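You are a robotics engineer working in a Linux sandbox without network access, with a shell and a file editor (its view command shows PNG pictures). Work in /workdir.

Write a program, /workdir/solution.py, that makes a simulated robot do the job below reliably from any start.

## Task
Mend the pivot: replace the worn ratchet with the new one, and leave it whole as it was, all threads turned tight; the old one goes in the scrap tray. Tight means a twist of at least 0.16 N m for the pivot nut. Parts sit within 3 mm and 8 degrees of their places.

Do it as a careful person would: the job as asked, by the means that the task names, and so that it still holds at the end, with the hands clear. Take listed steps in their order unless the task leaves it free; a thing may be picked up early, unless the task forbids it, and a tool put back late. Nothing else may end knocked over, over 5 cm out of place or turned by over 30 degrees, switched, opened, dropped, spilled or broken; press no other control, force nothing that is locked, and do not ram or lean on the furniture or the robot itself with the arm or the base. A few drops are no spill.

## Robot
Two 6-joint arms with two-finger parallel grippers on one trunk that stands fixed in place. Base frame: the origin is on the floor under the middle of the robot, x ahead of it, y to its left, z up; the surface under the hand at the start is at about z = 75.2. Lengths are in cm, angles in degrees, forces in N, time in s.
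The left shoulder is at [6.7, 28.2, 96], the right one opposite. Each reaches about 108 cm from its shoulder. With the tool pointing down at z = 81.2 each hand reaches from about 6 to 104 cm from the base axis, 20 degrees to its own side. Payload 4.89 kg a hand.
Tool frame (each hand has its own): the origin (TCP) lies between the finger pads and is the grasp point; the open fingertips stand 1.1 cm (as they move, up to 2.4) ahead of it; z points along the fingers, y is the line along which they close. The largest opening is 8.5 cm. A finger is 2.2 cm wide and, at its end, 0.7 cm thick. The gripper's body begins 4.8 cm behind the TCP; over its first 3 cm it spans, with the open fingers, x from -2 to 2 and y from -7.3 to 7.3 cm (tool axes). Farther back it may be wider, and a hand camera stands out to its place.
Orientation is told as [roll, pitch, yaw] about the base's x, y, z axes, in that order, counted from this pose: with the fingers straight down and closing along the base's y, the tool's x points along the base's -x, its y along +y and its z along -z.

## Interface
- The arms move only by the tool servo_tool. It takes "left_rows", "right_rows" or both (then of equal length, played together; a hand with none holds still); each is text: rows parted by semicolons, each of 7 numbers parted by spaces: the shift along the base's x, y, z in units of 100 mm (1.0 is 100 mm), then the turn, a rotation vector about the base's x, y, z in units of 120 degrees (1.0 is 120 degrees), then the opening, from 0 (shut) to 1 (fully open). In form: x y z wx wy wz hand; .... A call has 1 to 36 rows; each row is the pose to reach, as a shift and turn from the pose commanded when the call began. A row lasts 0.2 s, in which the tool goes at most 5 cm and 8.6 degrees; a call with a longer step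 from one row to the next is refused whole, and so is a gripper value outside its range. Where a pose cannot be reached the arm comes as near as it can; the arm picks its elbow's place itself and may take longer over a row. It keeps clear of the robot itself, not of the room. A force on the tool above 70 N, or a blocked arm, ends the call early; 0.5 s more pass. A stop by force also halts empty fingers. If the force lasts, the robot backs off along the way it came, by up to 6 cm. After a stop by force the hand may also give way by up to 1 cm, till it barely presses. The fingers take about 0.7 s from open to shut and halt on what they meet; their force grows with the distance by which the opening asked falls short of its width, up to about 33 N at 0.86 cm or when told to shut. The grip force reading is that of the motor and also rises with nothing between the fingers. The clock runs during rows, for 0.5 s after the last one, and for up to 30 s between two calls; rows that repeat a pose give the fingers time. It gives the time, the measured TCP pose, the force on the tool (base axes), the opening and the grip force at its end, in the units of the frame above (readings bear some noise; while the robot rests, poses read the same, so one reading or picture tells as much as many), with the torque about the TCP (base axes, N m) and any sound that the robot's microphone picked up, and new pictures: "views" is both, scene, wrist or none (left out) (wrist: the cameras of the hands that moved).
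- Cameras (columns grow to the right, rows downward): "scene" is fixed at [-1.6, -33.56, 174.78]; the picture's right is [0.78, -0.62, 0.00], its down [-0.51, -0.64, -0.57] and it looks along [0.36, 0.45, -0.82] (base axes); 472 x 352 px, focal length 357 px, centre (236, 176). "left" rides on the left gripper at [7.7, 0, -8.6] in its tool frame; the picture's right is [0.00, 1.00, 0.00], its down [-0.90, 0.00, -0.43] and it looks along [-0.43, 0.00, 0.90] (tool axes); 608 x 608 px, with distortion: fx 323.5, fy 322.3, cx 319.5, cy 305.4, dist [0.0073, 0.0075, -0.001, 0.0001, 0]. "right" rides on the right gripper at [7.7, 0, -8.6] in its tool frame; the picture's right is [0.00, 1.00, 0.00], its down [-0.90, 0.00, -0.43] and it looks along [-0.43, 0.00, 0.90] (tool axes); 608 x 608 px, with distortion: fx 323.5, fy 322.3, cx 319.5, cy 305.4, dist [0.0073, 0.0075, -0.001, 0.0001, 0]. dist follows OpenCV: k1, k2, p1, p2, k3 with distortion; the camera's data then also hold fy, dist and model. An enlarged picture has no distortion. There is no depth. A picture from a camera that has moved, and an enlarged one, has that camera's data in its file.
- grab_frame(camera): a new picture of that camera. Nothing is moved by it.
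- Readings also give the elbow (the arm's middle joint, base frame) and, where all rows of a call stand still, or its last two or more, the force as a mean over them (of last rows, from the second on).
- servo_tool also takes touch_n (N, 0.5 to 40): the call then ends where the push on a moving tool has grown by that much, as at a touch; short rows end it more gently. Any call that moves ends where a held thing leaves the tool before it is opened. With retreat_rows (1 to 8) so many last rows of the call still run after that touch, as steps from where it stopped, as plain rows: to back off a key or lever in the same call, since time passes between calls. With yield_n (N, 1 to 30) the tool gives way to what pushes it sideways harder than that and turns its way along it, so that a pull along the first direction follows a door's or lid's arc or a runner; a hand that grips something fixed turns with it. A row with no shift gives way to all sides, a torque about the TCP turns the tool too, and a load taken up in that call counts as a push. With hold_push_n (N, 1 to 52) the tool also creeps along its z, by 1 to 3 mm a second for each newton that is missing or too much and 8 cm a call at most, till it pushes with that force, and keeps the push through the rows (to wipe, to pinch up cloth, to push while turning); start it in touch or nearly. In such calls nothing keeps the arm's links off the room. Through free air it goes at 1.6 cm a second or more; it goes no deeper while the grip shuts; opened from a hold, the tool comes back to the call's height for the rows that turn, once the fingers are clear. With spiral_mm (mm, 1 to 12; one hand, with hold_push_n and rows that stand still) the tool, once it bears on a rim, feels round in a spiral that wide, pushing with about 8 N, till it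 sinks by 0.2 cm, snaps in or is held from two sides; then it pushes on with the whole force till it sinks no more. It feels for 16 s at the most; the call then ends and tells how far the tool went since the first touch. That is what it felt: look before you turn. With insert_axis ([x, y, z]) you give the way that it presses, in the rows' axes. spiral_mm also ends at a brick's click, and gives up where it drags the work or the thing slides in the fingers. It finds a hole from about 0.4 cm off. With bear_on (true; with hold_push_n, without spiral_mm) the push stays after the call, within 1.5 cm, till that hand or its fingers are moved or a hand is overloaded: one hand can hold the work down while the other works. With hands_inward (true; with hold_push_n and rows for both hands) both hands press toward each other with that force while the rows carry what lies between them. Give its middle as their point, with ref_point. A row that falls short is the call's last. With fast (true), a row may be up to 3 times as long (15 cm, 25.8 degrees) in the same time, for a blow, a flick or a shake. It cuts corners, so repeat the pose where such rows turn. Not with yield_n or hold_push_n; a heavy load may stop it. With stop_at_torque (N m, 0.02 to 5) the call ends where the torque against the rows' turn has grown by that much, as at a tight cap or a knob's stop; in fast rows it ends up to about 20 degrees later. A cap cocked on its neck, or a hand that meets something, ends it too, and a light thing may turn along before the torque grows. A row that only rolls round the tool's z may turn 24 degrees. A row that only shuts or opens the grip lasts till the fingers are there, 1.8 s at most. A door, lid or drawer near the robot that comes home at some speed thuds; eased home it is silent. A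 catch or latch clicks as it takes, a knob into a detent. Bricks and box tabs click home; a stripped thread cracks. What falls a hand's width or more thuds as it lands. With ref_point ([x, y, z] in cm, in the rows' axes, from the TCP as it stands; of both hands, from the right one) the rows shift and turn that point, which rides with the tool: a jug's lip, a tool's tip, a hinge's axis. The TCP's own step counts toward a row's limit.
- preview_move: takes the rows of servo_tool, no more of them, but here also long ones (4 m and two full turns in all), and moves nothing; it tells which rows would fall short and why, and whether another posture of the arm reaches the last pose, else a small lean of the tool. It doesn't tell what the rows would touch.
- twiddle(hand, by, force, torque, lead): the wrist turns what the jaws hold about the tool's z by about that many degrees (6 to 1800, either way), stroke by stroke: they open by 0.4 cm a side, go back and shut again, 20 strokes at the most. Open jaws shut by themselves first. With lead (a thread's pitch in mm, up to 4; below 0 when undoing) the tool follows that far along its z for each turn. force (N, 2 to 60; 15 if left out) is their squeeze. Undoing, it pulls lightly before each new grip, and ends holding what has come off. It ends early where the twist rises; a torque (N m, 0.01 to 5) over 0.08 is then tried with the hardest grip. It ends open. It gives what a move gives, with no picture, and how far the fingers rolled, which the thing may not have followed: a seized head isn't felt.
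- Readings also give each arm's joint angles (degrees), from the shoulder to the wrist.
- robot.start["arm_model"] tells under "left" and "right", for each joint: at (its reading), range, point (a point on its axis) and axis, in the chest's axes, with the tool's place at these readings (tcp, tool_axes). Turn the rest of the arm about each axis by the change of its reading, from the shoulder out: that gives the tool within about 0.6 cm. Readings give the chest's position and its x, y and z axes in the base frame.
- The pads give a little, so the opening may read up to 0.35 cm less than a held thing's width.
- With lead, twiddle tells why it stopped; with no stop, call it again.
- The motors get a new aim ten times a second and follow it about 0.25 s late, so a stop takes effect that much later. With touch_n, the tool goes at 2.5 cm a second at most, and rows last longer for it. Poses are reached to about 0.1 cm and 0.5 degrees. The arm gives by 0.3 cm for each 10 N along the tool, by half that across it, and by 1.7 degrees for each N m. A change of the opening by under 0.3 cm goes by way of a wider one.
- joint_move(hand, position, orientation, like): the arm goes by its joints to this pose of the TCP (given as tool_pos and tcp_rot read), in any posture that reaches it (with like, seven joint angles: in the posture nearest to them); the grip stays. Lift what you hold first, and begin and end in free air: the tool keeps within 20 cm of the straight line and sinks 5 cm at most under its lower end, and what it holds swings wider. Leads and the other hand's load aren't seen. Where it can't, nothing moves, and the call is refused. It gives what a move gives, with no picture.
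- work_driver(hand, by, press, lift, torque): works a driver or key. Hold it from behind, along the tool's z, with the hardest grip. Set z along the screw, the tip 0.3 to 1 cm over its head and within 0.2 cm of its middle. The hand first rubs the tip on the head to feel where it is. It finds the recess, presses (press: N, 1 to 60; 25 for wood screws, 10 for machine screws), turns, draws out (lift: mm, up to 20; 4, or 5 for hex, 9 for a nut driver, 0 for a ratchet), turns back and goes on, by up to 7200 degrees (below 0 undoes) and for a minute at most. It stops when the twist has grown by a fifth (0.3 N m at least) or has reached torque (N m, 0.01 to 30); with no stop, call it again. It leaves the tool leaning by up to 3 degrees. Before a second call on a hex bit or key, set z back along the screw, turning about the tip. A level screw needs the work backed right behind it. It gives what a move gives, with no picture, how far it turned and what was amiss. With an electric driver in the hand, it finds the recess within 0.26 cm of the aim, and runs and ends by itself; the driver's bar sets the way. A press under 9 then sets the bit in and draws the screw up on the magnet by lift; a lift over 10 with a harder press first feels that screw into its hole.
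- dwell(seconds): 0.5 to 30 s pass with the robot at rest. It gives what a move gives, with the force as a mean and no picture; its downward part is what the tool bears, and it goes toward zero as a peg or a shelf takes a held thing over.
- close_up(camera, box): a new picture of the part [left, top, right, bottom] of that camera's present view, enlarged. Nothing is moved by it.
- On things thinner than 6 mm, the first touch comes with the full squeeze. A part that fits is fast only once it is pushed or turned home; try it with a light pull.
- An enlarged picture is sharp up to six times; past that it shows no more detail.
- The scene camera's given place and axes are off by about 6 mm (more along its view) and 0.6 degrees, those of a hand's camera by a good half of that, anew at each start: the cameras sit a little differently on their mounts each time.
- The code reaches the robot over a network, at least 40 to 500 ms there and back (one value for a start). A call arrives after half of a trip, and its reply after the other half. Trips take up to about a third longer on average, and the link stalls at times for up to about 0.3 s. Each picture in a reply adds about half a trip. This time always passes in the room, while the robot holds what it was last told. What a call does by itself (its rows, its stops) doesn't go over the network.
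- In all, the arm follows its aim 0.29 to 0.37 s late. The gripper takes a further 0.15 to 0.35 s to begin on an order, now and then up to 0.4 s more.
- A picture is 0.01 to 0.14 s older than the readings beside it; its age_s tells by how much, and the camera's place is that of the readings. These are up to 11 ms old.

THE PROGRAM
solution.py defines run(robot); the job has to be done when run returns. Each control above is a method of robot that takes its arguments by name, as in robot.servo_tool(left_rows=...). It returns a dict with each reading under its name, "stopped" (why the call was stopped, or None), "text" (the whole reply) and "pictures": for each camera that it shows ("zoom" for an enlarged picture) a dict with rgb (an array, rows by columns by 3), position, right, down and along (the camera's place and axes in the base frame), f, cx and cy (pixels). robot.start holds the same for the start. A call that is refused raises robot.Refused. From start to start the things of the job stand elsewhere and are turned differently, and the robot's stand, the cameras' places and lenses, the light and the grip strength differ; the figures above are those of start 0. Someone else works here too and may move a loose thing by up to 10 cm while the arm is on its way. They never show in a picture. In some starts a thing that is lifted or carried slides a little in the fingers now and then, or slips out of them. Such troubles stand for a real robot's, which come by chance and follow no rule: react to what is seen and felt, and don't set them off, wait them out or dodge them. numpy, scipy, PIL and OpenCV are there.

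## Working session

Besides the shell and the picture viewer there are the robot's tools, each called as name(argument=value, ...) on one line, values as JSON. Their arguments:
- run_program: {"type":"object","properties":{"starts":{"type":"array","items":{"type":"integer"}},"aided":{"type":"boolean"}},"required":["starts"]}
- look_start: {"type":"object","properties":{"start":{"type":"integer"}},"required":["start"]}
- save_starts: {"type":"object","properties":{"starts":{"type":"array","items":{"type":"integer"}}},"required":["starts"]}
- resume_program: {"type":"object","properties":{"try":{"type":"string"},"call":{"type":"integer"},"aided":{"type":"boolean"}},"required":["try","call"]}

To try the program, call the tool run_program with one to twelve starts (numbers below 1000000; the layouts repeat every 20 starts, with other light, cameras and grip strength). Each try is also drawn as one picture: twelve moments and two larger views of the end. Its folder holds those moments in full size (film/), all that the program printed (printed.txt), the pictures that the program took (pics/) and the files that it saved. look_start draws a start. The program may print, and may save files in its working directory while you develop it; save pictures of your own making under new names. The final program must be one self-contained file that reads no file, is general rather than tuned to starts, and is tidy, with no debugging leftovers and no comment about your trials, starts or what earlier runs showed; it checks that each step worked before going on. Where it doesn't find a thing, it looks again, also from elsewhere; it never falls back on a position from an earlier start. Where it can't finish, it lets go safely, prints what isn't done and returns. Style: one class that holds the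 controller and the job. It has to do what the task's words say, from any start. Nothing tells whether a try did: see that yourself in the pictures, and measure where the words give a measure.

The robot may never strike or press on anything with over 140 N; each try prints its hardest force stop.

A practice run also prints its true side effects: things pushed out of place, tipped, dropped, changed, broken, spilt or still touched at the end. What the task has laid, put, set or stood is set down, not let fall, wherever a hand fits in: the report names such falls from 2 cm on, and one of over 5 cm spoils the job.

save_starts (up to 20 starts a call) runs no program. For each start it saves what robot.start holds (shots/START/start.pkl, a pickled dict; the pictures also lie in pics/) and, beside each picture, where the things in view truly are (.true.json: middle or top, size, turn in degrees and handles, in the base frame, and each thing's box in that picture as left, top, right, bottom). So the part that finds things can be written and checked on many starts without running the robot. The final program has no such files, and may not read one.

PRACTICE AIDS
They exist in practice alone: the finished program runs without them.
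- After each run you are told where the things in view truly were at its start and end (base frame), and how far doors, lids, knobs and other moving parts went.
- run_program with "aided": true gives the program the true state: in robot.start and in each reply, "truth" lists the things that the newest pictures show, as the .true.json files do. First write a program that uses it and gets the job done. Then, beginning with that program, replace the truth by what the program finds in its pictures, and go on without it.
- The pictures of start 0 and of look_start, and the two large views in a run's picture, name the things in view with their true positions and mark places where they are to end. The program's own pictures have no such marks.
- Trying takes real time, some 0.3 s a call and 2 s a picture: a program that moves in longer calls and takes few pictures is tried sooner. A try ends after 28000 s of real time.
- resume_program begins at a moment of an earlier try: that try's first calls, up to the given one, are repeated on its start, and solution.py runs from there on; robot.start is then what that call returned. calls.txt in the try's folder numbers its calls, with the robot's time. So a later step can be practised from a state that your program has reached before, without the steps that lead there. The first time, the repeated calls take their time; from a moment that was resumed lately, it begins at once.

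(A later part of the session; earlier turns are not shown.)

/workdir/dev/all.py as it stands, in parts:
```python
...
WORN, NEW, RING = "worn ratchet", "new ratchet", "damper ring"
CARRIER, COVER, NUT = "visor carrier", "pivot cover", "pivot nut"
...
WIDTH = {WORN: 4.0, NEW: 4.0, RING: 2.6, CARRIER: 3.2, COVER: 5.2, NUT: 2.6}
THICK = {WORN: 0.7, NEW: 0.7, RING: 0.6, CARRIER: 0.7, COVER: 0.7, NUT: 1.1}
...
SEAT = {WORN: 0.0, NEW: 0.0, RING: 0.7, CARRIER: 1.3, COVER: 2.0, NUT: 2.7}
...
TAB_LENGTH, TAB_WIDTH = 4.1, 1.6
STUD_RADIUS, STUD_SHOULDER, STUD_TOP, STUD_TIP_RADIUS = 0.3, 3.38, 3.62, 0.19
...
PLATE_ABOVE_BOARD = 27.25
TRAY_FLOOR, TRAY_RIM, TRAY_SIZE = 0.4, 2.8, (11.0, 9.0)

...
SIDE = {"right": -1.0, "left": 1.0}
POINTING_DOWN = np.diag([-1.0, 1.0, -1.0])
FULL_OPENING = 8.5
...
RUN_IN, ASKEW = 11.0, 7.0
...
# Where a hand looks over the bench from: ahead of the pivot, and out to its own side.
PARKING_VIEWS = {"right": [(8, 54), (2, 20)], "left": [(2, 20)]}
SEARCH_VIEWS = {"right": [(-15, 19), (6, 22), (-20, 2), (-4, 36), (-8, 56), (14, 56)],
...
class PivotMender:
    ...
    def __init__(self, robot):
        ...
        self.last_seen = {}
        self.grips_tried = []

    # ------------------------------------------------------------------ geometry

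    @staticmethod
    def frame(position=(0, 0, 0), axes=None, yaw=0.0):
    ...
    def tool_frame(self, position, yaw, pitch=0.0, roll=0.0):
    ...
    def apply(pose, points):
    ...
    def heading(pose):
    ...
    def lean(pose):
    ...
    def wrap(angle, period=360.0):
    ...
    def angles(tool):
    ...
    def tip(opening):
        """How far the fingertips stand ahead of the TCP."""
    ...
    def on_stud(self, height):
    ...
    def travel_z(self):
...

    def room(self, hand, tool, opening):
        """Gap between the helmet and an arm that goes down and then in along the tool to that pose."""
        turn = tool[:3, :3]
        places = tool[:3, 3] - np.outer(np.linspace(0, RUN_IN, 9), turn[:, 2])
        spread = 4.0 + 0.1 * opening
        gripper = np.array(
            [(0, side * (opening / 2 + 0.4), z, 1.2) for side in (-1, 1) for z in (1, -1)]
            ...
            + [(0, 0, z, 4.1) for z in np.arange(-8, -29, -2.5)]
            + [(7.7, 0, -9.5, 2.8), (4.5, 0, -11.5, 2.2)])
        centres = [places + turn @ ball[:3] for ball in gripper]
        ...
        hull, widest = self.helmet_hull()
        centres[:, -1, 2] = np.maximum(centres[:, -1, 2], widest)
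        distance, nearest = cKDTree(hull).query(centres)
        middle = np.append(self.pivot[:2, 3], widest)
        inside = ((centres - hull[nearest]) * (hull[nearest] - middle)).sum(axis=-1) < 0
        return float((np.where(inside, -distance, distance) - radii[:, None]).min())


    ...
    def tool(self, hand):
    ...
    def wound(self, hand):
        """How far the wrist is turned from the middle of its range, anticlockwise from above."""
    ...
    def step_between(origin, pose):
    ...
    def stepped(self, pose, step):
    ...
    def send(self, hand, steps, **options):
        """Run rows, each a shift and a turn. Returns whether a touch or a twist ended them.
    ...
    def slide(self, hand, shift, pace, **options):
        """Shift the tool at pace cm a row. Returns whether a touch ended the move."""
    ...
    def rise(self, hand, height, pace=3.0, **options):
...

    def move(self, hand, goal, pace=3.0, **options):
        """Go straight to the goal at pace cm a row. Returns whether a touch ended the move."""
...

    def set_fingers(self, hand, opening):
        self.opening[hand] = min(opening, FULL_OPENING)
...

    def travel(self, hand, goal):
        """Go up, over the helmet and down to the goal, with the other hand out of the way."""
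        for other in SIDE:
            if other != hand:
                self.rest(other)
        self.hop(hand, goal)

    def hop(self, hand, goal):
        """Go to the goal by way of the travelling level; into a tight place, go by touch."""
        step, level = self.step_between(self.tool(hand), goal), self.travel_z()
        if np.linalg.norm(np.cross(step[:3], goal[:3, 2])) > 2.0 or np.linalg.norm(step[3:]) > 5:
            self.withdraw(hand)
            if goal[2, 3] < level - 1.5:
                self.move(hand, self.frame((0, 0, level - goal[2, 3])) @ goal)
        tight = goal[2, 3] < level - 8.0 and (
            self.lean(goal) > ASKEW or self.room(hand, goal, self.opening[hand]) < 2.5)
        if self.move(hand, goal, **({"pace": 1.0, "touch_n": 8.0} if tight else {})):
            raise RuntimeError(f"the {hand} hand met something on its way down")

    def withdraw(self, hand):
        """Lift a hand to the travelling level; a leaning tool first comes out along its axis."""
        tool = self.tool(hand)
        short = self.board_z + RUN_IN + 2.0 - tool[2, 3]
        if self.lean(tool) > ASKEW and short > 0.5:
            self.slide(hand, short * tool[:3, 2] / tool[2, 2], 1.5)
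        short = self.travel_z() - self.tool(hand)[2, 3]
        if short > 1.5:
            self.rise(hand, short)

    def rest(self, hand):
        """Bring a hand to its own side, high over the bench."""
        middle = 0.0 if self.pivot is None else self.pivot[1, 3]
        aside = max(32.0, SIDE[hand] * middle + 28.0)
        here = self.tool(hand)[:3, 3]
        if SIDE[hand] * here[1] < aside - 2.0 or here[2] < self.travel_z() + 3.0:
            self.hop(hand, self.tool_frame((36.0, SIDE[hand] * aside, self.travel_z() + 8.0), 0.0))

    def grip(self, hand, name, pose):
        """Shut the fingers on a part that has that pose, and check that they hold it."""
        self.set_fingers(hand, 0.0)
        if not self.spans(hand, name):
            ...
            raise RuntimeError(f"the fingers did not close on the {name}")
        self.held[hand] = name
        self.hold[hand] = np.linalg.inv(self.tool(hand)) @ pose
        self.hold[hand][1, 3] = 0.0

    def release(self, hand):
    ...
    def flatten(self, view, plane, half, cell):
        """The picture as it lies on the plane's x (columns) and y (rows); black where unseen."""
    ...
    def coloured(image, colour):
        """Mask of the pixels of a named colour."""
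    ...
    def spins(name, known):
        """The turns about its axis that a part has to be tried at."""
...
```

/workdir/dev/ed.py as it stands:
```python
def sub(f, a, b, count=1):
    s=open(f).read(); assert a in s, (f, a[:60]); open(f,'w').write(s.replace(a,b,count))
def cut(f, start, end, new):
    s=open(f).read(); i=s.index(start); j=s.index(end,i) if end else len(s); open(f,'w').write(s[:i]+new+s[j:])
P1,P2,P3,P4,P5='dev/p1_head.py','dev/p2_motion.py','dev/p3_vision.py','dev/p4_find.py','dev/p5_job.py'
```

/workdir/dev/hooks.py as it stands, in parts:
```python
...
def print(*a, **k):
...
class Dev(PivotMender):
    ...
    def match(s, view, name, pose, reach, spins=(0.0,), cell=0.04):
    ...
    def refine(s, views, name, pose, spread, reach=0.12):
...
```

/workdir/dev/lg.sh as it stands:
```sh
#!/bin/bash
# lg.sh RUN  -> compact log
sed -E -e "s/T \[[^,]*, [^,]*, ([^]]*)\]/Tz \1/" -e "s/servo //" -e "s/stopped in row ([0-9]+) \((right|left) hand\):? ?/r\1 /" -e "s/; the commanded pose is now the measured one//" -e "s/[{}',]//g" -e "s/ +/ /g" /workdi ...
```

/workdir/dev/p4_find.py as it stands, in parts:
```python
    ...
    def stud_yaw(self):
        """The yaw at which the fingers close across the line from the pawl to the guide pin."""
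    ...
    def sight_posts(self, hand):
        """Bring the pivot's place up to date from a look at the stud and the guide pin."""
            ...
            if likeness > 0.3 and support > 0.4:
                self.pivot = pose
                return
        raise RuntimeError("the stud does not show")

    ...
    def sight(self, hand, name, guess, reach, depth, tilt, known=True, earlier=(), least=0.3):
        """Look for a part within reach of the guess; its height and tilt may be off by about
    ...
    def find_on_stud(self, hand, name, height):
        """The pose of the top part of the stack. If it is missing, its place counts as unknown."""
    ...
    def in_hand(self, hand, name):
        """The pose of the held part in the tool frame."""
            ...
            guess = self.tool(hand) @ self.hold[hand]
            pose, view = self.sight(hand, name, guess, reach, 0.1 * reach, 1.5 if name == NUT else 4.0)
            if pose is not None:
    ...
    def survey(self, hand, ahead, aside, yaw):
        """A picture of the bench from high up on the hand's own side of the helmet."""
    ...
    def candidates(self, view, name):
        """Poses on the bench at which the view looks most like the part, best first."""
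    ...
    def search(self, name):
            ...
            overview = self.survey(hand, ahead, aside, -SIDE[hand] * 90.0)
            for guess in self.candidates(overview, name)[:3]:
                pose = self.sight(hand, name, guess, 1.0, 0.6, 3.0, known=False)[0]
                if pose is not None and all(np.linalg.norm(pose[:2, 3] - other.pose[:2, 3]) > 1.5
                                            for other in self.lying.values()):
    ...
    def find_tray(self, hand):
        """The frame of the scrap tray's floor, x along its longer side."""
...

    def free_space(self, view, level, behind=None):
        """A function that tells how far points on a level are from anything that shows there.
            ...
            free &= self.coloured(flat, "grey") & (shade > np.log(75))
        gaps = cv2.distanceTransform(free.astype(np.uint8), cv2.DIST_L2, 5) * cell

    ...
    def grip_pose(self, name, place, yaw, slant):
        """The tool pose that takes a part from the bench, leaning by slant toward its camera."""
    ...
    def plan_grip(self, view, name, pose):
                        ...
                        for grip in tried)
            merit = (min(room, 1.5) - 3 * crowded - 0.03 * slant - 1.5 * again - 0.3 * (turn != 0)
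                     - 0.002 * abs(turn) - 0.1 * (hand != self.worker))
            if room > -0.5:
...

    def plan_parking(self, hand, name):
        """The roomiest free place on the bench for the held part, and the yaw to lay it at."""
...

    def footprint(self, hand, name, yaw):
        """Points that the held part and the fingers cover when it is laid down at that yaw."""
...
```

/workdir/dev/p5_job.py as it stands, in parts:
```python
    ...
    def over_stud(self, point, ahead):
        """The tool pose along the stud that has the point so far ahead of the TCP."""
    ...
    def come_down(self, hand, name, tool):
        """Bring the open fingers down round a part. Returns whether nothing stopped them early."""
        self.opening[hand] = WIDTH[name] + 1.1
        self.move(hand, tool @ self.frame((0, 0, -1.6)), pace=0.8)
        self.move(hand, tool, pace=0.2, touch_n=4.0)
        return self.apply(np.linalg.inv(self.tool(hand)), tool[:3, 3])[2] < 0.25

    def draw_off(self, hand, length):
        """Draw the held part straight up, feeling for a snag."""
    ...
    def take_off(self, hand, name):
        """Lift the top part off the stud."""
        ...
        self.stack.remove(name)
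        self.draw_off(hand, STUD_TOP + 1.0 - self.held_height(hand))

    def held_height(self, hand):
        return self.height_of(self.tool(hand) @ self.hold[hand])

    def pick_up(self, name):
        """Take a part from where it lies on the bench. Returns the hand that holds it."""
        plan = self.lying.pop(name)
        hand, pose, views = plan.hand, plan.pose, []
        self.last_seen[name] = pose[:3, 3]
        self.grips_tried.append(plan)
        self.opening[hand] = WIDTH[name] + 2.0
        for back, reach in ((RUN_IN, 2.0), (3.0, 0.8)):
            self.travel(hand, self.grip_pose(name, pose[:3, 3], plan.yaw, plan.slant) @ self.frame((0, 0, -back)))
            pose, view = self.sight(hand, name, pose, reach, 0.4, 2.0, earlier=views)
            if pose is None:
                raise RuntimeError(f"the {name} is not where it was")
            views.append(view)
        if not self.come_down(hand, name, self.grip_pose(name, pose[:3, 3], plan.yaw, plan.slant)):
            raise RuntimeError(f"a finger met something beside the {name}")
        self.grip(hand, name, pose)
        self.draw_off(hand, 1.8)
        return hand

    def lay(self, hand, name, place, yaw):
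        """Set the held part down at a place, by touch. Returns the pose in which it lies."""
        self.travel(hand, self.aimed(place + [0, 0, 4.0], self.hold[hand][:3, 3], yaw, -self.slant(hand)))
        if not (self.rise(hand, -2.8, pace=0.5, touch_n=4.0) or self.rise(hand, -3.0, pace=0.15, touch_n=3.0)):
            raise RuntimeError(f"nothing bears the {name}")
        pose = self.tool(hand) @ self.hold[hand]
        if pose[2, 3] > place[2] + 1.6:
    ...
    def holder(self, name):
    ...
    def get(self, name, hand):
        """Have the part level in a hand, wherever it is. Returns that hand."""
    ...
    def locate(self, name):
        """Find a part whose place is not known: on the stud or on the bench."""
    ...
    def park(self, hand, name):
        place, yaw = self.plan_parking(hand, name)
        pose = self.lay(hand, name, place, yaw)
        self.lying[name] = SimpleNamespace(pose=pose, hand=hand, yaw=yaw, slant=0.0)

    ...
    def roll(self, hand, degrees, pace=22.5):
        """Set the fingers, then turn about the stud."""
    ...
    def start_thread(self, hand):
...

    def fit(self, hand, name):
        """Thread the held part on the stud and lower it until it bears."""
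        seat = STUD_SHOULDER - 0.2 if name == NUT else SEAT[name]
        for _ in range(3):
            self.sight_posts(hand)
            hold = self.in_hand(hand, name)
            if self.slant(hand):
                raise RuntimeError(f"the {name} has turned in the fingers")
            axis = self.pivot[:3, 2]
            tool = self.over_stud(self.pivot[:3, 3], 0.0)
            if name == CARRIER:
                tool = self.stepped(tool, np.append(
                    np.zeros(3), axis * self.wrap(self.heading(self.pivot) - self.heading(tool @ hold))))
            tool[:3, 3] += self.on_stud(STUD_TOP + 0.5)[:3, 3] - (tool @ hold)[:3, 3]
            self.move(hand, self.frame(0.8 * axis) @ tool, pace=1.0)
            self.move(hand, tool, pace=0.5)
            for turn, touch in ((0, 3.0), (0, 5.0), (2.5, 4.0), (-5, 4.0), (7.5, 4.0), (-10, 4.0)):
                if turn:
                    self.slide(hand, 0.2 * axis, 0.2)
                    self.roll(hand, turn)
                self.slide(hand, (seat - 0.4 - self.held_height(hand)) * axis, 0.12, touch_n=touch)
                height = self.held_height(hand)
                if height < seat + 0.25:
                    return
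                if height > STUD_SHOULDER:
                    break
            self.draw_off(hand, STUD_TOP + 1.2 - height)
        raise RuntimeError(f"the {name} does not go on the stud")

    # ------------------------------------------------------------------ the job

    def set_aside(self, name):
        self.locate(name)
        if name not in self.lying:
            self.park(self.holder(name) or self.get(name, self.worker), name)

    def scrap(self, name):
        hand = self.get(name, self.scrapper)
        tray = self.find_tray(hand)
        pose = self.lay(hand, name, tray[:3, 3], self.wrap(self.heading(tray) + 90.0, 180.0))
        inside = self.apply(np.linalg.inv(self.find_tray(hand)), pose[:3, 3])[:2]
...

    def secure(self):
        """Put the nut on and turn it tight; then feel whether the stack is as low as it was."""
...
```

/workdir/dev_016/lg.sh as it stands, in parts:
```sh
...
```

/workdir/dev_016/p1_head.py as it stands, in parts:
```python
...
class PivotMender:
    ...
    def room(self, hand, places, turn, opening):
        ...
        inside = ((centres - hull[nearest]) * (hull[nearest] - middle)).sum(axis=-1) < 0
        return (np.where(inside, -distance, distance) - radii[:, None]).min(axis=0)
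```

```bash
cd /workdir; cat > dev/t17.py <<'E'
exec(open('/workdir/dev/off.py').read())
import re, collections
res=collections.defaultdict(list)
for s in (0,1,2,3,6,7,8,10,11):
    m=mender(s)
    for l in open(f'/workdir/runs/017_start{s}/log.txt'):
        k=re.match(r'\s+see v\[(\d+)\] ([a-z ]+): match.*in tool \[\s*([^\]]*)\] hd ([-\d.]+)',l)
        if not k: continue
        v=load(m,f'/workdir/runs/017_start{s}/v{int(k[1]):03d}.pkl'); name=k[2]; p=np.array(k[3].split(),float)
        T=v.tool@m.frame((0,0,0),POINTING_DOWN)
        guess=T@m.frame((0,0,-m.tip(WIDTH[name])-0.06),yaw=float(k[4]))
        lk,pose=m.match(v,name,guess,0.8,m.spins(name,True),0.048)
        sup,pose=m.refine([v],name,pose,(1,1,0.6,1.5 if name==NUT else 4,1.5 if name==NUT else 4,5 if name in (CARRIER,NEW) else .01),0.2)
        q=(np.linalg.inv(T)@pose)[:3,3]
        tz=v.truth[name]['centre'][2]-THICK[name]/2-v.tool[2,3] if name in v.truth else np.nan
        res[name].append((s,*q,p[0],p[2],tz,sup))
for n,r in res.items(): print(n,' start, free x y z, tight x z, truth z, support'); print(np.array(r).round(2))
E
python3 dev/t17.py
```

```text
new ratchet  start, free x y z, tight x z, truth z, support
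[[ 0.   -0.06  0.01 -2.22 -0.04 -2.24 -2.27  0.91]
 [ 1.   -0.15  0.01 -2.28 -0.13 -2.3  -2.25  0.94]
 [ 2.   -0.13  0.01 -2.25 -0.11 -2.27 -2.24  0.93]
 [ 3.   -0.07 -0.02 -2.23 -0.06 -2.24 -2.27  0.91]
 [ 6.   -0.04  0.   -2.2  -0.03 -2.21 -2.18  0.93]
 [ 7.    0.   -0.   -2.33  0.   -2.33 -2.4   0.89]
 [ 8.    0.02  0.   -2.29  0.03 -2.3  -2.33  0.94]
 [10.   -0.01 -0.01 -2.29 -0.01 -2.28 -2.34  0.93]
 [10.   -0.01 -0.01 -2.29 -0.01 -2.29 -2.42  0.93]
 [11.   -0.05 -0.02 -2.18 -0.04 -2.19 -2.22  0.94]]
damper ring  start, free x y z, tight x z, truth z, support
[[ 0.    0.03  0.02 -2.38  0.06 -2.41 -2.35  0.94]
 [ 1.    0.02  0.01 -1.75  0.5  -2.3  -1.72  0.85]
 [ 1.    0.01  0.01 -1.74  0.28 -2.06 -1.76  0.84]
 [ 1.    0.01  0.01 -1.75  0.1  -1.85 -1.72  0.84]
 [ 1.    0.11  0.02 -2.44  0.11 -2.43 -2.36  0.87]
 [ 2.    0.13  0.01 -2.51  0.09 -2.46 -2.46  0.86]
 [ 3.    0.12  0.01 -2.3   0.13 -2.32 -2.29  0.94]
 [ 6.    0.1   0.02 -2.36  0.12 -2.38 -2.33  0.95]
 [ 7.    0.04  0.02 -2.42  0.04 -2.42 -2.41  0.9 ]
 [ 8.   -0.03 -0.01 -2.36 -0.   -2.38 -2.33  0.94]
 [10.   -0.14 -0.01 -2.44 -0.13 -2.45 -2.42  0.91]
 [11.   -0.14 -0.02 -2.35 -0.13 -2.37 -2.4   0.93]]
visor carrier  start, free x y z, tight x z, truth z, support
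[[ 0.    0.04  0.   -2.43  0.03 -2.41 -2.4   0.83]
 [ 1.    0.09  0.01 -2.34  0.11 -2.36 -2.33  0.77]
 [ 2.    0.15  0.   -2.34  0.16 -2.35 -2.4   0.75]
 [ 3.   -0.02  0.01 -2.37 -0.01 -2.38 -2.35  0.84]
 [ 6.   -0.09  0.02 -2.37 -0.09 -2.37 -2.34  0.87]
 [ 7.    0.01  0.02 -2.46 -0.   -2.45 -2.38  0.8 ]
 [ 8.   -0.26 -0.   -2.34 -0.2  -2.41 -2.34  0.78]
 [10.   -0.03  0.01 -2.35 -0.02 -2.38 -2.33  0.85]
 [11.   -0.05 -0.02 -2.39 -0.01 -2.43 -2.41  0.81]]
pivot cover  start, free x y z, tight x z, truth z, support
[[ 0.   -0.09  0.   -2.17 -0.09 -2.17 -2.18  0.86]
 [ 1.   -0.11  0.01 -2.28 -0.11 -2.27 -2.28  0.89]
 [ 2.   -0.1   0.01 -2.1  -0.09 -2.11 -2.15  0.89]
 [ 3.    0.15  0.01 -2.12  0.14 -2.11 -2.11  0.88]
 [ 3.    0.15  0.01 -2.12  0.15 -2.12 -2.19  0.9 ]
 [ 6.   -0.07  0.02 -2.08 -0.06 -2.1  -2.06  0.91]
 [ 7.    0.01  0.02 -2.2   0.01 -2.2  -2.15  0.89]
 [ 8.   -0.16 -0.   -2.1  -0.17 -2.1  -2.08  0.88]
 [ 8.   -0.17 -0.   -2.1  -0.17 -2.1  -2.15  0.88]
 [10.   -0.    0.   -2.11 -0.   -2.11 -2.12  0.86]
 [11.   -0.05 -0.02 -2.06 -0.04 -2.07 -2.11  0.89]]
pivot nut  start, free x y z, tight x z, truth z, support
[[ 0.   -0.2   0.01 -2.31 -0.13 -2.39 -2.45  0.72]
 [ 0.   -0.21  0.01 -2.3  -0.18 -2.34 -2.47  0.73]
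 [ 1.    0.06  0.01 -2.69 -0.06 -2.56 -2.55  0.68]
 [ 2.   -0.05  0.01 -2.32 -0.03 -2.36 -2.24  0.71]
 [ 3.   -0.26  0.01 -2.44 -0.24 -2.46 -2.55  0.74]
 [ 3.   -0.26  0.01 -2.44 -0.26 -2.45 -2.58  0.73]
 [ 6.    0.    0.02 -2.51 -0.02 -2.48 -2.45  0.68]
 [ 7.   -0.02  0.02 -2.38  0.   -2.41 -2.39  0.72]
 [ 8.    0.04 -0.01 -2.5   0.02 -2.49 -2.42  0.68]
 [10.    0.1   0.   -2.46  0.12 -2.48 -2.46  0.69]
 [11.   -0.02 -0.02 -2.44 -0.03 -2.44 -2.43  0.68]]
```

```bash
cd /workdir; dev/lg.sh 017_start9 170 | sed -n '/step 8/,$p' | sed 's/ Tz [-0-9.]*//; s/ (truth/ (t/' | head -24; python3 - <<'E'
exec(open('/workdir/dev/off.py').read())
m=mender(9)
ims=[u8(load(m,f'/workdir/runs/017_start9/v{n:03d}.pkl').image) for n in (82,133)]
ims+=[cv2.imread(f'/workdir/runs/017_start9/o{n:03d}.jpg') for n in (84,134)]
grid(ims,2,560)
E
```

```text
===== step 8: put on the damper ring
#176 t=395 r [53.69 -39.55 111.86] [0.1 -0.1 44.8] F [-0.6 -0.6 0.5] o 4.6 g 0.0 
#177 t=398 r [53.76 -39.51 88.91] [0.0 0.1 44.8] F [0.1 0.0 -0.7] o 4.6 g 0.1 
 see v[178] damper ring: match 1.04 support 0.90 [ 53.759 -39.703 75.375] hd 0.0 tilt [-0.3 0.3] (t [53.7 -39.6 75.7] -56.0 0)
#179 t=400 r [53.9 -39.76 81.09] [-0.4 0.1 44.2] F [-1.8 -1.1 7.4] o 4.65 g 1.6 
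 see v[178 180] damper ring: match 0.87 support 0.83 [ 53.726 -39.733 75.48 ] hd -0.0 tilt [0.2 0.7] (t [53.7 -39.6 75.7] -56.0 0)
#181 t=402 r [54.28 -40.13 81.0] [-2.4 -0.2 44.3] F [4.6 -11.2 33.3] o 4.01 g 11.1 
#182 t=404 r [53.33 -38.98 78.31] [1.7 0.2 45.0] F [2.6 9.8 10.2] o 3.59 g 0.1 
Trying again: the right hand does not reach its goal.
#183 t=408 r [53.14 -39.24 111.46] [2.3 0.0 44.5] F [0.7 0.2 0.0] o 3.69 g 0.0 
#184 t=410 r [43.81 -36.71 111.61] [0.7 0.0 90.0] F [-0.2 -0.3 0.0] o 8.5 g 0.1 
 see v[186] damper ring: match 1.07 support 0.95 [ 53.759 -40.004 75.38 ] hd 0.0 tilt [-0.3 0.2] (t [53.8 -40.0 75.7] -56.0 0)
 plan damper ring [ 5.911 -39.406 -27.696] right 90.12597354372497 0.0
#187 t=414 r [53.69 -40.1 111.67] [0.7 0.1 89.8] F [0.9 0.4 0.3] o 4.59 g 0.1 
#188 t=416 r [53.62 -40.03 88.59] [0.3 0.2 90.2] F [0.7 0.7 0.1] o 4.59 g 0.0 
 see v[189] damper ring: match 0.90 support 0.82 [ 53.763 -40.029 75.395] hd -0.0 tilt [-0.1 0.7] (t [53.8 -40.0 75.7] -56.0 0)
#190 t=418 r [53.71 -40.0 80.7] [0.3 0.2 90.3] F [-0.1 0.2 -1.1] o 4.59 g 0.1 
 see v[189 191] damper ring: match 0.44 support 0.66 [ 53.757 -40. 75.333] hd -0.0 tilt [ 0.2 -0. ] (t [53.8 -40.0 75.7] -56.0 0)
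Trying again: the damper ring is not where it was.
#192 t=422 r [53.79 -40.04 111.82] [0.2 0.2 90.2] F [-0.4 -0.6 -0.2] o 4.59 g 0.0 
#193 t=424 r [43.95 -36.56 111.74] [0.0 0.2 89.7] F [0.7 0.4 1.3] o 8.52 g 0.0 
 see v[195] damper ring: match 1.11 support 0.95 [ 53.757 -40.014 75.369] hd 0.0 tilt [-0.5 0.3] (t [53.8 -40.0 75.7] -56.0 0)
 plan damper ring [ 5.908 -39.416 -27.707] right -59.87402645627503 0.0
#196 t=431 r [53.79 -39.99 111.82] [-0.2 0.0 -59.8] F [0.1 -0.2 -0.2] o 4.62 g 0.1 
```

View /workdir/v/a.png

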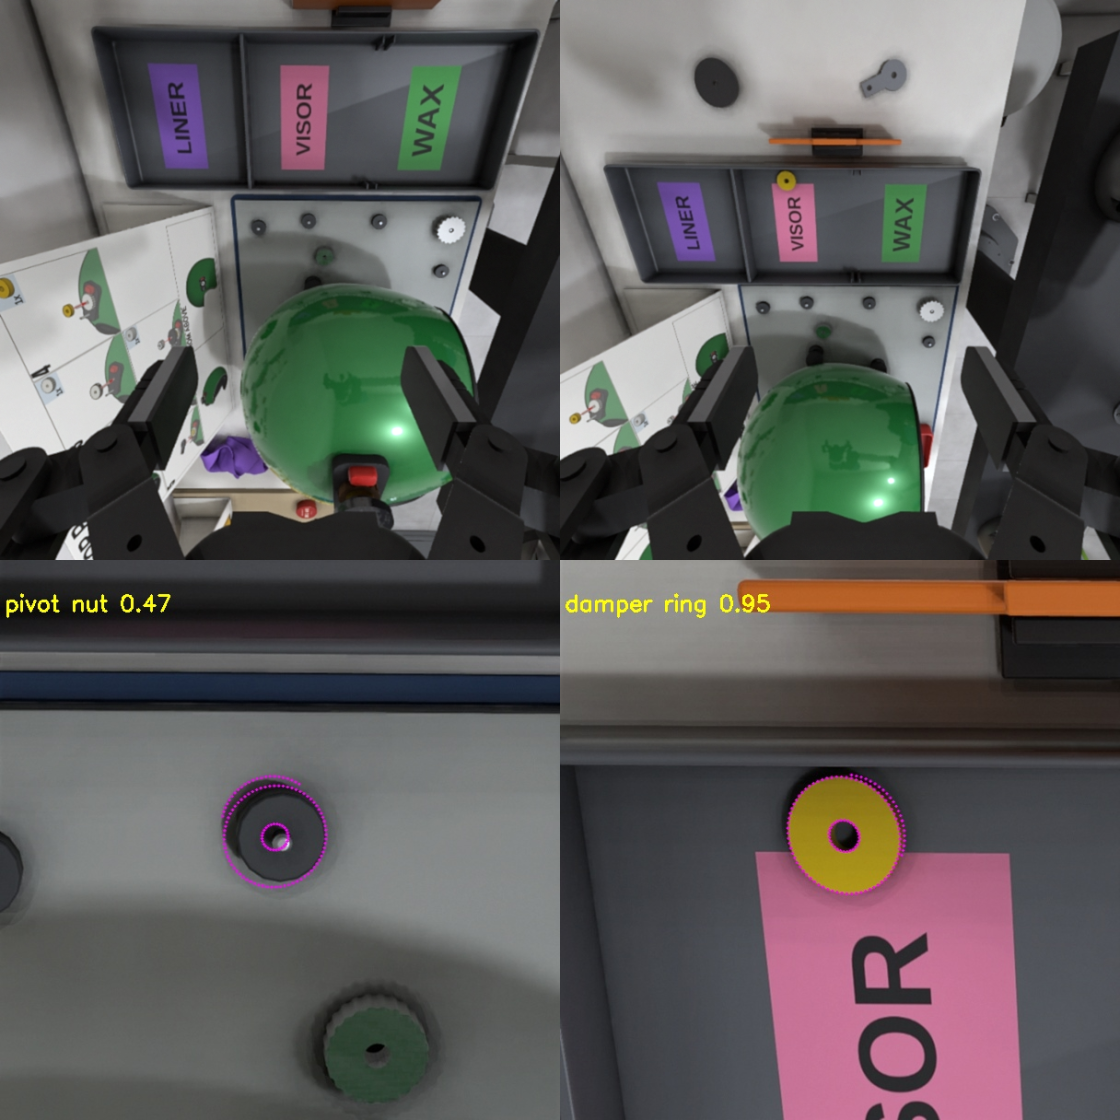

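```bash
cd /workdir; cp -r dev dev_017; python3 - <<'E'
exec(open('dev/ed.py').read())
# ---------------- geometry
sub(P1,'TRAY_FLOOR, TRAY_RIM,','CARRY_HEIGHT = 8.0\nTRAY_FLOOR, TRAY_RIM,')
sub(P1,'''    def room(self, hand, tool, opening):
        """Gap between the helmet and an arm that goes down and then in along the tool to that pose."""
        turn = tool[:3, :3]
        places = tool[:3, 3] - np.outer(np.linspace(0, RUN_IN, 9), turn[:, 2])
        spread = 4.0 + 0.1 * opening
''','''    def gaps(self, hand, places, turn, opening):
        """The gap between the helmet and the arm, with the TCP at each place."""
        spread = 4.0 + 0.1 * opening
''')
sub(P1,'''            + [(7.7, 0, -9.5, 2.8), (4.5, 0, -11.5, 2.2)])''','''            + [(7.7, 0, -9.5, 2.8), (4.5, 0, -11.5, 2.2), (0, 0, 1.5, min(opening / 2, 2.6))])''')
sub(P1,'''        centres[:, -1, 2] = np.maximum(centres[:, -1, 2], widest)
''','')
sub(P1,'''        return float((np.where(inside, -distance, distance) - radii[:, None]).min())
''','''        return (np.where(inside, -distance, distance) - radii[:, None]).min(axis=0)

    def room(self, hand, tool, opening):
        """The least gap to the helmet on the way down and then in along the tool to that pose."""
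        run_in = tool[:3, 3] - np.outer(np.linspace(0, RUN_IN, 9), tool[:3, 2])
        above = run_in[-1] + np.outer(np.arange(1.5, 24, 1.5), (0, 0, 1))
        return float(self.gaps(hand, np.vstack([run_in, above]), tool[:3, :3], opening).min())

    def lowered(self, hand, tool):
        """The tool pose straight over or under this one that carries a part lowest in safety."""
        name, ahead = self.held[hand], self.hold[hand][2, 3]
        levels = np.arange(self.travel_z(), self.board_z + CARRY_HEIGHT + ahead, -0.5)
        places = np.column_stack([np.tile(tool[:2, 3], (len(levels), 1)), levels])
        clear = self.gaps(hand, places, tool[:3, :3], WIDTH[name]) > 1.5
        if np.linalg.norm(tool[:2, 3] - self.pivot[:2, 3]) < TAB_LENGTH + 2.0:
            clear &= levels > self.pivot[2, 3] + STUD_TOP + 0.8 + ahead
        return self.frame(places[max(np.cumprod(clear).sum() - 1, 0)], tool[:3, :3])
''')
sub(P1,'''        self.grips_tried = []
''','''        self.grips_tried = []
        self.bench = {}
        self.sighted_by = None
''')

# ---------------- motion
cut(P2,'    def move(self','    def set_fingers','''    def line(self, hand, start, goal, pace):
        """Tool poses from after the start to the goal, at most pace cm and 7 degrees apart."""
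        first, last = (np.append(pose[:3, 3], self.angles(pose)) for pose in (start, goal))
        yaw = self.wound(hand) - SIDE[hand] * self.reading[f"{hand}_joint angles"][0]
        first[5] += 360.0 * round((yaw - first[5]) / 360.0)
        count = max(np.linalg.norm(last[:3] - first[:3]) / pace, np.linalg.norm(last[3:] - first[3:]) / 7.0, 1)
        return [self.tool_frame(step[:3], step[5], step[4], step[3])
                for step in np.linspace(first, last, int(np.ceil(count)) + 1)[1:]]

    def follow(self, hand, poses, **options):
        """Pass through the poses, one a row. Returns whether a touch ended the move."""
        size = 24 if len(poses) > 24 and abs(self.wrap(self.heading(poses[23]) - self.heading(poses[0]))) > 100 else 36
        return any(self.send(hand, [self.step_between(self.aim[hand], pose) for pose in poses[first:first + size]],
                             **options) for first in range(0, len(poses), size))

    def move(self, hand, goal, pace=3.0, **options):
        """Go straight to the goal at pace cm a row. Returns whether a touch ended the move."""
        for _ in range(2):
            if self.follow(hand, self.line(hand, self.aim[hand], goal, pace), **options):
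                return True
            if np.linalg.norm(self.tool(hand)[:3, 3] - goal[:3, 3]) < 0.4:
                return False
        raise RuntimeError(f"the {hand} hand does not reach its goal")

''')
cut(P2,'    def travel(self','    def rest(self','''    def travel(self, hand, goal):
        """Go to the goal, with the other hand out of the way."""
        for other in SIDE:
            if other != hand:
                self.rest(other)
        self.hop(hand, goal)

    def hop(self, hand, goal):
        """Go over the helmet to the goal; near the bench and in a tight place, go by touch."""
        step, level = self.step_between(self.tool(hand), goal), self.travel_z()
        if np.linalg.norm(np.cross(step[:3], goal[:3, 2])) > 2.0 or np.linalg.norm(step[3:]) > 5:
            if self.held[hand]:
                self.carry(hand, goal)
            else:
                self.withdraw(hand)
                if goal[2, 3] < level - 1.5:
                    self.move(hand, self.frame((0, 0, level - goal[2, 3])) @ goal)
        tight = goal[2, 3] < self.board_z + RUN_IN or goal[2, 3] < level - 8.0 and (
            self.lean(goal) > ASKEW or self.room(hand, goal, self.opening[hand]) < 2.5)
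        if self.move(hand, goal, **({"pace": 1.0, "touch_n": 8.0} if tight else {})):
            raise RuntimeError(f"the {hand} hand met something on its way down")

    def carry(self, hand, goal):
        """Take the held part to over the goal without a halt, and low, so that it cannot fall far."""
        self.back_out(hand)
        track = [self.lowered(hand, pose) for pose in [self.aim[hand]] + self.line(hand, self.aim[hand], goal, 1.0)]
        track[0][2, 3] = max(track[0][2, 3], self.aim[hand][2, 3])
        track[-1][2, 3] = max(track[-1][2, 3], goal[2, 3])
        track.insert(0, self.aim[hand])
        steps = np.array([self.step_between(*pair) for pair in zip(track, track[1:])])
        rows = np.maximum(np.linalg.norm(steps[:, :3], axis=1) / 4.6, np.linalg.norm(steps[:, 3:], axis=1) / 8.0)
        rows[0] = np.ceil(rows[0] - 0.1)
        ends, poses = np.cumsum(rows), []
        for row in np.append(np.arange(1.0, ends[-1]), ends[-1]):
            leg = np.searchsorted(ends, row)
            poses.append(self.stepped(track[leg + 1], steps[leg] * (row - ends[leg]) / max(rows[leg], 1e-6)))
        self.follow(hand, poses)

    def back_out(self, hand):
        """Draw a leaning tool out from under the helmet, along its axis."""
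        tool = self.tool(hand)
        short = self.board_z + RUN_IN + 2.0 - tool[2, 3]
        if self.lean(tool) > ASKEW and short > 0.5:
            self.slide(hand, short * tool[:3, 2] / tool[2, 2], 1.5)

    def withdraw(self, hand):
        """Lift a hand to the travelling level."""
        self.back_out(hand)
        short = self.travel_z() - self.tool(hand)[2, 3]
        if short > 1.5:
            self.rise(hand, short)

''')
sub(P2,'''        self.held[hand] = name
        self.hold[hand] =''','''        self.held[hand] = name
        self.last_seen[name] = pose[:3, 3]
        self.hold[hand] =''')

# ---------------- finding
sub(P4,'''                self.pivot = pose
                return
        raise RuntimeError("the stud does not show")''','''                self.pivot, self.sighted_by = pose, hand
                return
        raise RuntimeError("the stud does not show")''')
sub(P4,"self.sight(hand, name, guess, reach, 0.1 * reach, 1.5 if name == NUT else 4.0)","self.sight(hand, name, guess, reach, 0.5, 1.5 if name == NUT else 4.0)")
sub(P4,'''            for guess in self.candidates(overview, name)[:3]:
                pose = self.sight(hand, name, guess, 1.0, 0.6, 3.0, known=False)[0]
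''','''            for guess in self.candidates(overview, name)[:4]:
                pose = self.sight(hand, name, guess, 4.0, 0.6, 3.0, known=False, least=0.6)[0]
''')
cut(P4,'    def free_space(self','        gaps = cv2.dist','''    def free_space(self, view, level, bare=False):
        """A function that tells how far points on a level are from anything that shows there.
        With bare, only the light grey of the bench counts as free."""
        half, cell = 40.0, 0.2
        middle = np.append(view.tool[:2, 3], level)
        flat = self.flatten(view, self.frame(middle), half, cell)
        shade = np.log(flat.mean(axis=2) + 10.0)
        slope = np.hypot(cv2.Sobel(shade, cv2.CV_32F, 1, 0), cv2.Sobel(shade, cv2.CV_32F, 0, 1)) / 8
        free = (slope < 0.1) & (flat.max(axis=2) > 20)
        if bare:
            free &= self.coloured(flat, "grey") & (shade > np.log(75))
''')
sub(P4,"- 0.3 * (turn != 0)\n","- 0.6 * (turn % 90 != 0)\n")
cut(P4,'    def plan_parking(self','    def footprint','''    def survey_bench(self, hand):
        """Note where the bench is free on the hand's side."""
        if not self.held[hand]:
            self.opening[hand] = FULL_OPENING
        ahead, aside = PARKING_VIEW[hand]
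        view = self.survey(hand, ahead, aside, 0.0)
        places = np.mgrid[-20:9:0.5, -8:8.1:0.5, 0:1].reshape(3, -1).T + np.append(view.tool[:2, 3], self.board_z)
        self.bench[hand] = places, self.free_space(view, self.board_z, bare=True)

    def plan_parking(self, hand, name):
        """The roomiest free place on the bench for the held part, and the yaw to lay it at."""
        if hand not in self.bench:
            self.survey_bench(hand)
        places, gap = self.bench[hand]
        yaw = -SIDE[hand] * 90.0
        marks = places[:, None] + self.footprint(hand, name, yaw)
        margins = gap(marks).min(axis=1)
        for other, plan in self.lying.items():
            extent = TAB_LENGTH if other == CARRIER else WIDTH[other] / 2
            margins = np.minimum(margins, np.linalg.norm(marks - plan.pose[:3, 3], axis=2).min(axis=1) - extent)
        merits = np.minimum(margins, 3.5) - 0.02 * np.linalg.norm(places - self.pivot[:3, 3], axis=1)
        for index in np.argsort(-merits):
            if margins[index] > 0.5 and all(
                    self.room(hand, self.grip_pose(name, places[index], yaw, slant), WIDTH[name] + 1.2) > 0.7
                    for slant in {0.0, self.slant(hand)}):
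                return places[index], yaw
        raise RuntimeError(f"there is no free place for the {name}")

''')
sub(P1,'PARKING_VIEWS = {"right": [(8, 54), (2, 20)], "left": [(2, 20)]}','PARKING_VIEW = {"right": (8, 54), "left": (2, 20)}')

# ---------------- job
sub(P5,'''        self.move(hand, tool @ self.frame((0, 0, -1.6)), pace=0.8)
        self.move(hand, tool, pace=0.2, touch_n=4.0)
''','''        if not self.move(hand, tool @ self.frame((0, 0, -1.6)), pace=0.8, touch_n=8.0):
            self.move(hand, tool, pace=0.2, touch_n=4.0)
''')
sub(P5,'''        self.draw_off(hand, STUD_TOP + 1.0 - self.held_height(hand))
''','''        self.draw_off(hand, STUD_TOP + 1.0 - self.held_height(hand))
        if name == NUT:
            self.roll(hand, self.wrap(self.stud_yaw() - self.angles(self.aim[hand])[2] - 90.0) + 90.0 - 360.0 * (self.wound(hand) > 120))
''')
cut(P5,'    def pick_up(self','    def lay(self','''    def pick_up(self, name):
        """Take a part from where it lies on the bench. Returns the hand that holds it."""
        plan = self.lying.pop(name)
        hand = plan.hand
        self.last_seen[name] = plan.pose[:3, 3]
        self.grips_tried.append(plan)
        self.opening[hand] = WIDTH[name] + 2.0

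        def sight_from(back, guess, reach, earlier=()):
            self.travel(hand, self.grip_pose(name, guess[:3, 3], plan.yaw, plan.slant) @ self.frame((0, 0, -back)))
            return self.sight(hand, name, guess, reach, 0.4, 2.0, earlier=earlier, least=0.4)

        pose, view = sight_from(RUN_IN, plan.pose, 2.0)
        if pose is not None:
            closer = sight_from(3.0, pose, 0.8, [view])[0]
            pose = sight_from(RUN_IN, pose, 2.0)[0] if closer is None else closer
        if pose is None:
            raise RuntimeError(f"the {name} is not where it was")
        if not self.come_down(hand, name, self.grip_pose(name, pose[:3, 3], plan.yaw, plan.slant)):
            raise RuntimeError(f"a finger met something beside the {name}")
        self.grip(hand, name, pose)
        self.draw_off(hand, 1.8)
        return hand

''')
sub(P5,'''        place, yaw = self.plan_parking(hand, name)
        pose = self.lay(hand, name, place, yaw)
''','''        place, yaw = self.plan_parking(hand, name)
        pose = self.lay(hand, name, place, yaw)
''')
cut(P5,'    def fit(self','    def secure(self','''    def fit(self, hand, name):
        """Thread the held part on the stud and lower it until it bears."""
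        seat = STUD_SHOULDER - 0.2 if name == NUT else SEAT[name]
        for _ in range(3):
            if self.sighted_by != hand:
                self.sight_posts(hand)
            self.sighted_by = None
            self.travel(hand, self.threading(hand, name, STUD_TOP + 1.2))
            hold = self.in_hand(hand, name)
            if self.slant(hand):
                raise RuntimeError(f"the {name} has turned in the fingers")
            self.move(hand, self.threading(hand, name, STUD_TOP + 0.5), pace=0.3)
            axis = self.pivot[:3, 2]
            proud = max(0.0, self.tip(WIDTH[name]) - hold[2, 3]) if name in (NEW, RING) else 0.0
            for turn, touch in ((0, 3.0), (0, 5.0), (2.5, 4.0), (-5, 4.0), (7.5, 4.0), (-10, 4.0)):
                if turn:
                    self.slide(hand, 0.2 * axis, 0.2)
                    self.roll(hand, turn)
                self.slide(hand, (seat - 0.4 - self.held_height(hand)) * axis, 0.12, touch_n=touch)
                height = self.held_height(hand)
                if height < seat + proud + 0.25:
                    return
                if height > STUD_SHOULDER and touch > 3.0:
                    break
            self.draw_off(hand, STUD_TOP + 1.2 - height)
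        raise RuntimeError(f"the {name} does not go on the stud")

    def threading(self, hand, name, height):
        """The tool pose that has the held part in line with the stud, at that height."""
        tool, hold = self.over_stud(self.pivot[:3, 3], 0.0), self.hold[hand]
        if name == CARRIER:
            turn = self.wrap(self.heading(self.pivot) - self.heading(tool @ hold))
            tool = self.stepped(tool, np.append(np.zeros(3), turn * self.pivot[:3, 2]))
        tool[:3, 3] += self.on_stud(height)[:3, 3] - (tool @ hold)[:3, 3]
        return tool

    # ------------------------------------------------------------------ the job

    def set_aside(self, name):
        self.locate(name)
        if name in self.stack:
            self.survey_bench(self.worker)
            self.take_off(self.worker, name)
        if self.holder(name):
            self.park(self.holder(name), name)

    def scrap(self, name):
        self.locate(name)
        tray = self.find_tray(self.holder(name) or self.scrapper)
        hand = self.get(name, self.scrapper)
        pose = self.lay(hand, name, tray[:3, 3], self.wrap(self.heading(tray) + 90.0, 180.0))
        inside = self.apply(np.linalg.inv(self.find_tray(hand)), pose[:3, 3])[:2]
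        if (np.abs(inside) > np.divide(TRAY_SIZE, 2) - WIDTH[name] / 2).any():
            raise RuntimeError(f"the {name} does not lie in the tray")
        self.lying[name] = SimpleNamespace(pose=pose)

    def put_on(self, name):
        """Put a part on the stud. One that is still held from a failed try is gripped afresh."""
        if self.holder(name):
            self.park(self.holder(name), name)
        self.locate(name)
        if name in self.stack:
            return
        self.opening[self.lying[name].hand] = FULL_OPENING
        self.sight_posts(self.lying[name].hand)
        hand = self.get(name, self.worker)
        self.fit(hand, name)
        if name == NUT:
            self.start_thread(hand)
        self.release(hand)
        self.stack.append(name)
        height = self.nut_height if name == NUT else SEAT[name]
        self.slide(hand, (STUD_TOP + 1.0 - height) * self.pivot[:3, 2], 1.0)
        if name != NUT:
            self.find_on_stud(hand, name, height)

''')
E
grep -n "def roll" -A5 dev/p5_job.py; dev/lg.sh 017_start0 120 | grep -B3 -A3 "parking pivot nut"; grep -n "right_joint" runs/017_start0/calls.txt | head -2; head -c 600 runs/017_start0/calls.txt
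```

```text
116:    def roll(self, hand, degrees, pace=22.5):
117-        """Set the fingers, then turn about the stud."""
118-        count = int(np.ceil(max(abs(degrees) / pace, 1)))
119-        self.send(hand, np.linspace(np.zeros(6), np.append(np.zeros(3), self.pivot[:3, 2] * degrees), count + 1))
120-
121-    def turn_nut(self, hand, degrees, press, limit, pace=22.5):
#79 t=169 r [42.88 4.33 111.84] [0.8 -1.4 -161.7] F [0.5 0.6 -0.1] Tz 0.02 o 2.38 g 32.7 
#80 t=174 r [49.47 -40.44 111.9] [-0.3 -0.1 34.3] F [1.0 0.3 0.7] Tz 0.0 o 2.38 g 32.8 
#81 t=176 r [50.8 -49.8 111.88] [0.3 0.1 0.0] F [0.8 -0.5 -1.3] Tz 0.01 o 2.38 g 32.8 
 parking pivot nut [ 13.498 -49.109 -27.252] 0.0
#83 t=178 r [56.31 -44.9 111.78] [-0.3 0.0 0.1] F [0.2 -0.7 -0.6] Tz 0.02 o 2.38 g 33.2 
#84 t=181 r [56.21 -44.74 82.38] [-0.3 0.0 0.1] F [0.2 -0.8 0.2] Tz 0.0 o 2.38 g 32.9 
#85 t=183 r [56.27 -44.82 79.6] [-0.3 0.0 0.1] F [0.2 -0.3 0.3] Tz 0.0 o 2.38 g 32.5 touch_n: 4.0 
1 2.4 s servo_tool
2 2.5 s grab_frame
3 2.7 s close_up
4 6.0 s servo_tool
5 8.8 s servo_tool
6 8.9 s close_up
7 12.5 s servo_tool
8 12.6 s close_up
9 14.6 s servo_tool
10 14.7 s close_up
11 17.6 s servo_tool
12 17.7 s close_up
13 20.4 s servo_tool
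14 20.4 s close_up
15 23.1 s servo_tool
16 23.2 s close_up
17 24.7 s servo_tool
18 24.8 s close_up
19 26.8 s servo_tool
20 32.1 s servo_tool
21 33.1 s servo_tool
22 39.3 s servo_tool
23 42.8 s servo_tool
24 42.9 s close_up
25 46.5 s servo_tool
26 46.6 s close_up
27 48.7 s servo_tool
28 48.8 s close_up
29 51.7 s servo_tool
30 51.7 s close_up
31 54.2 s
```

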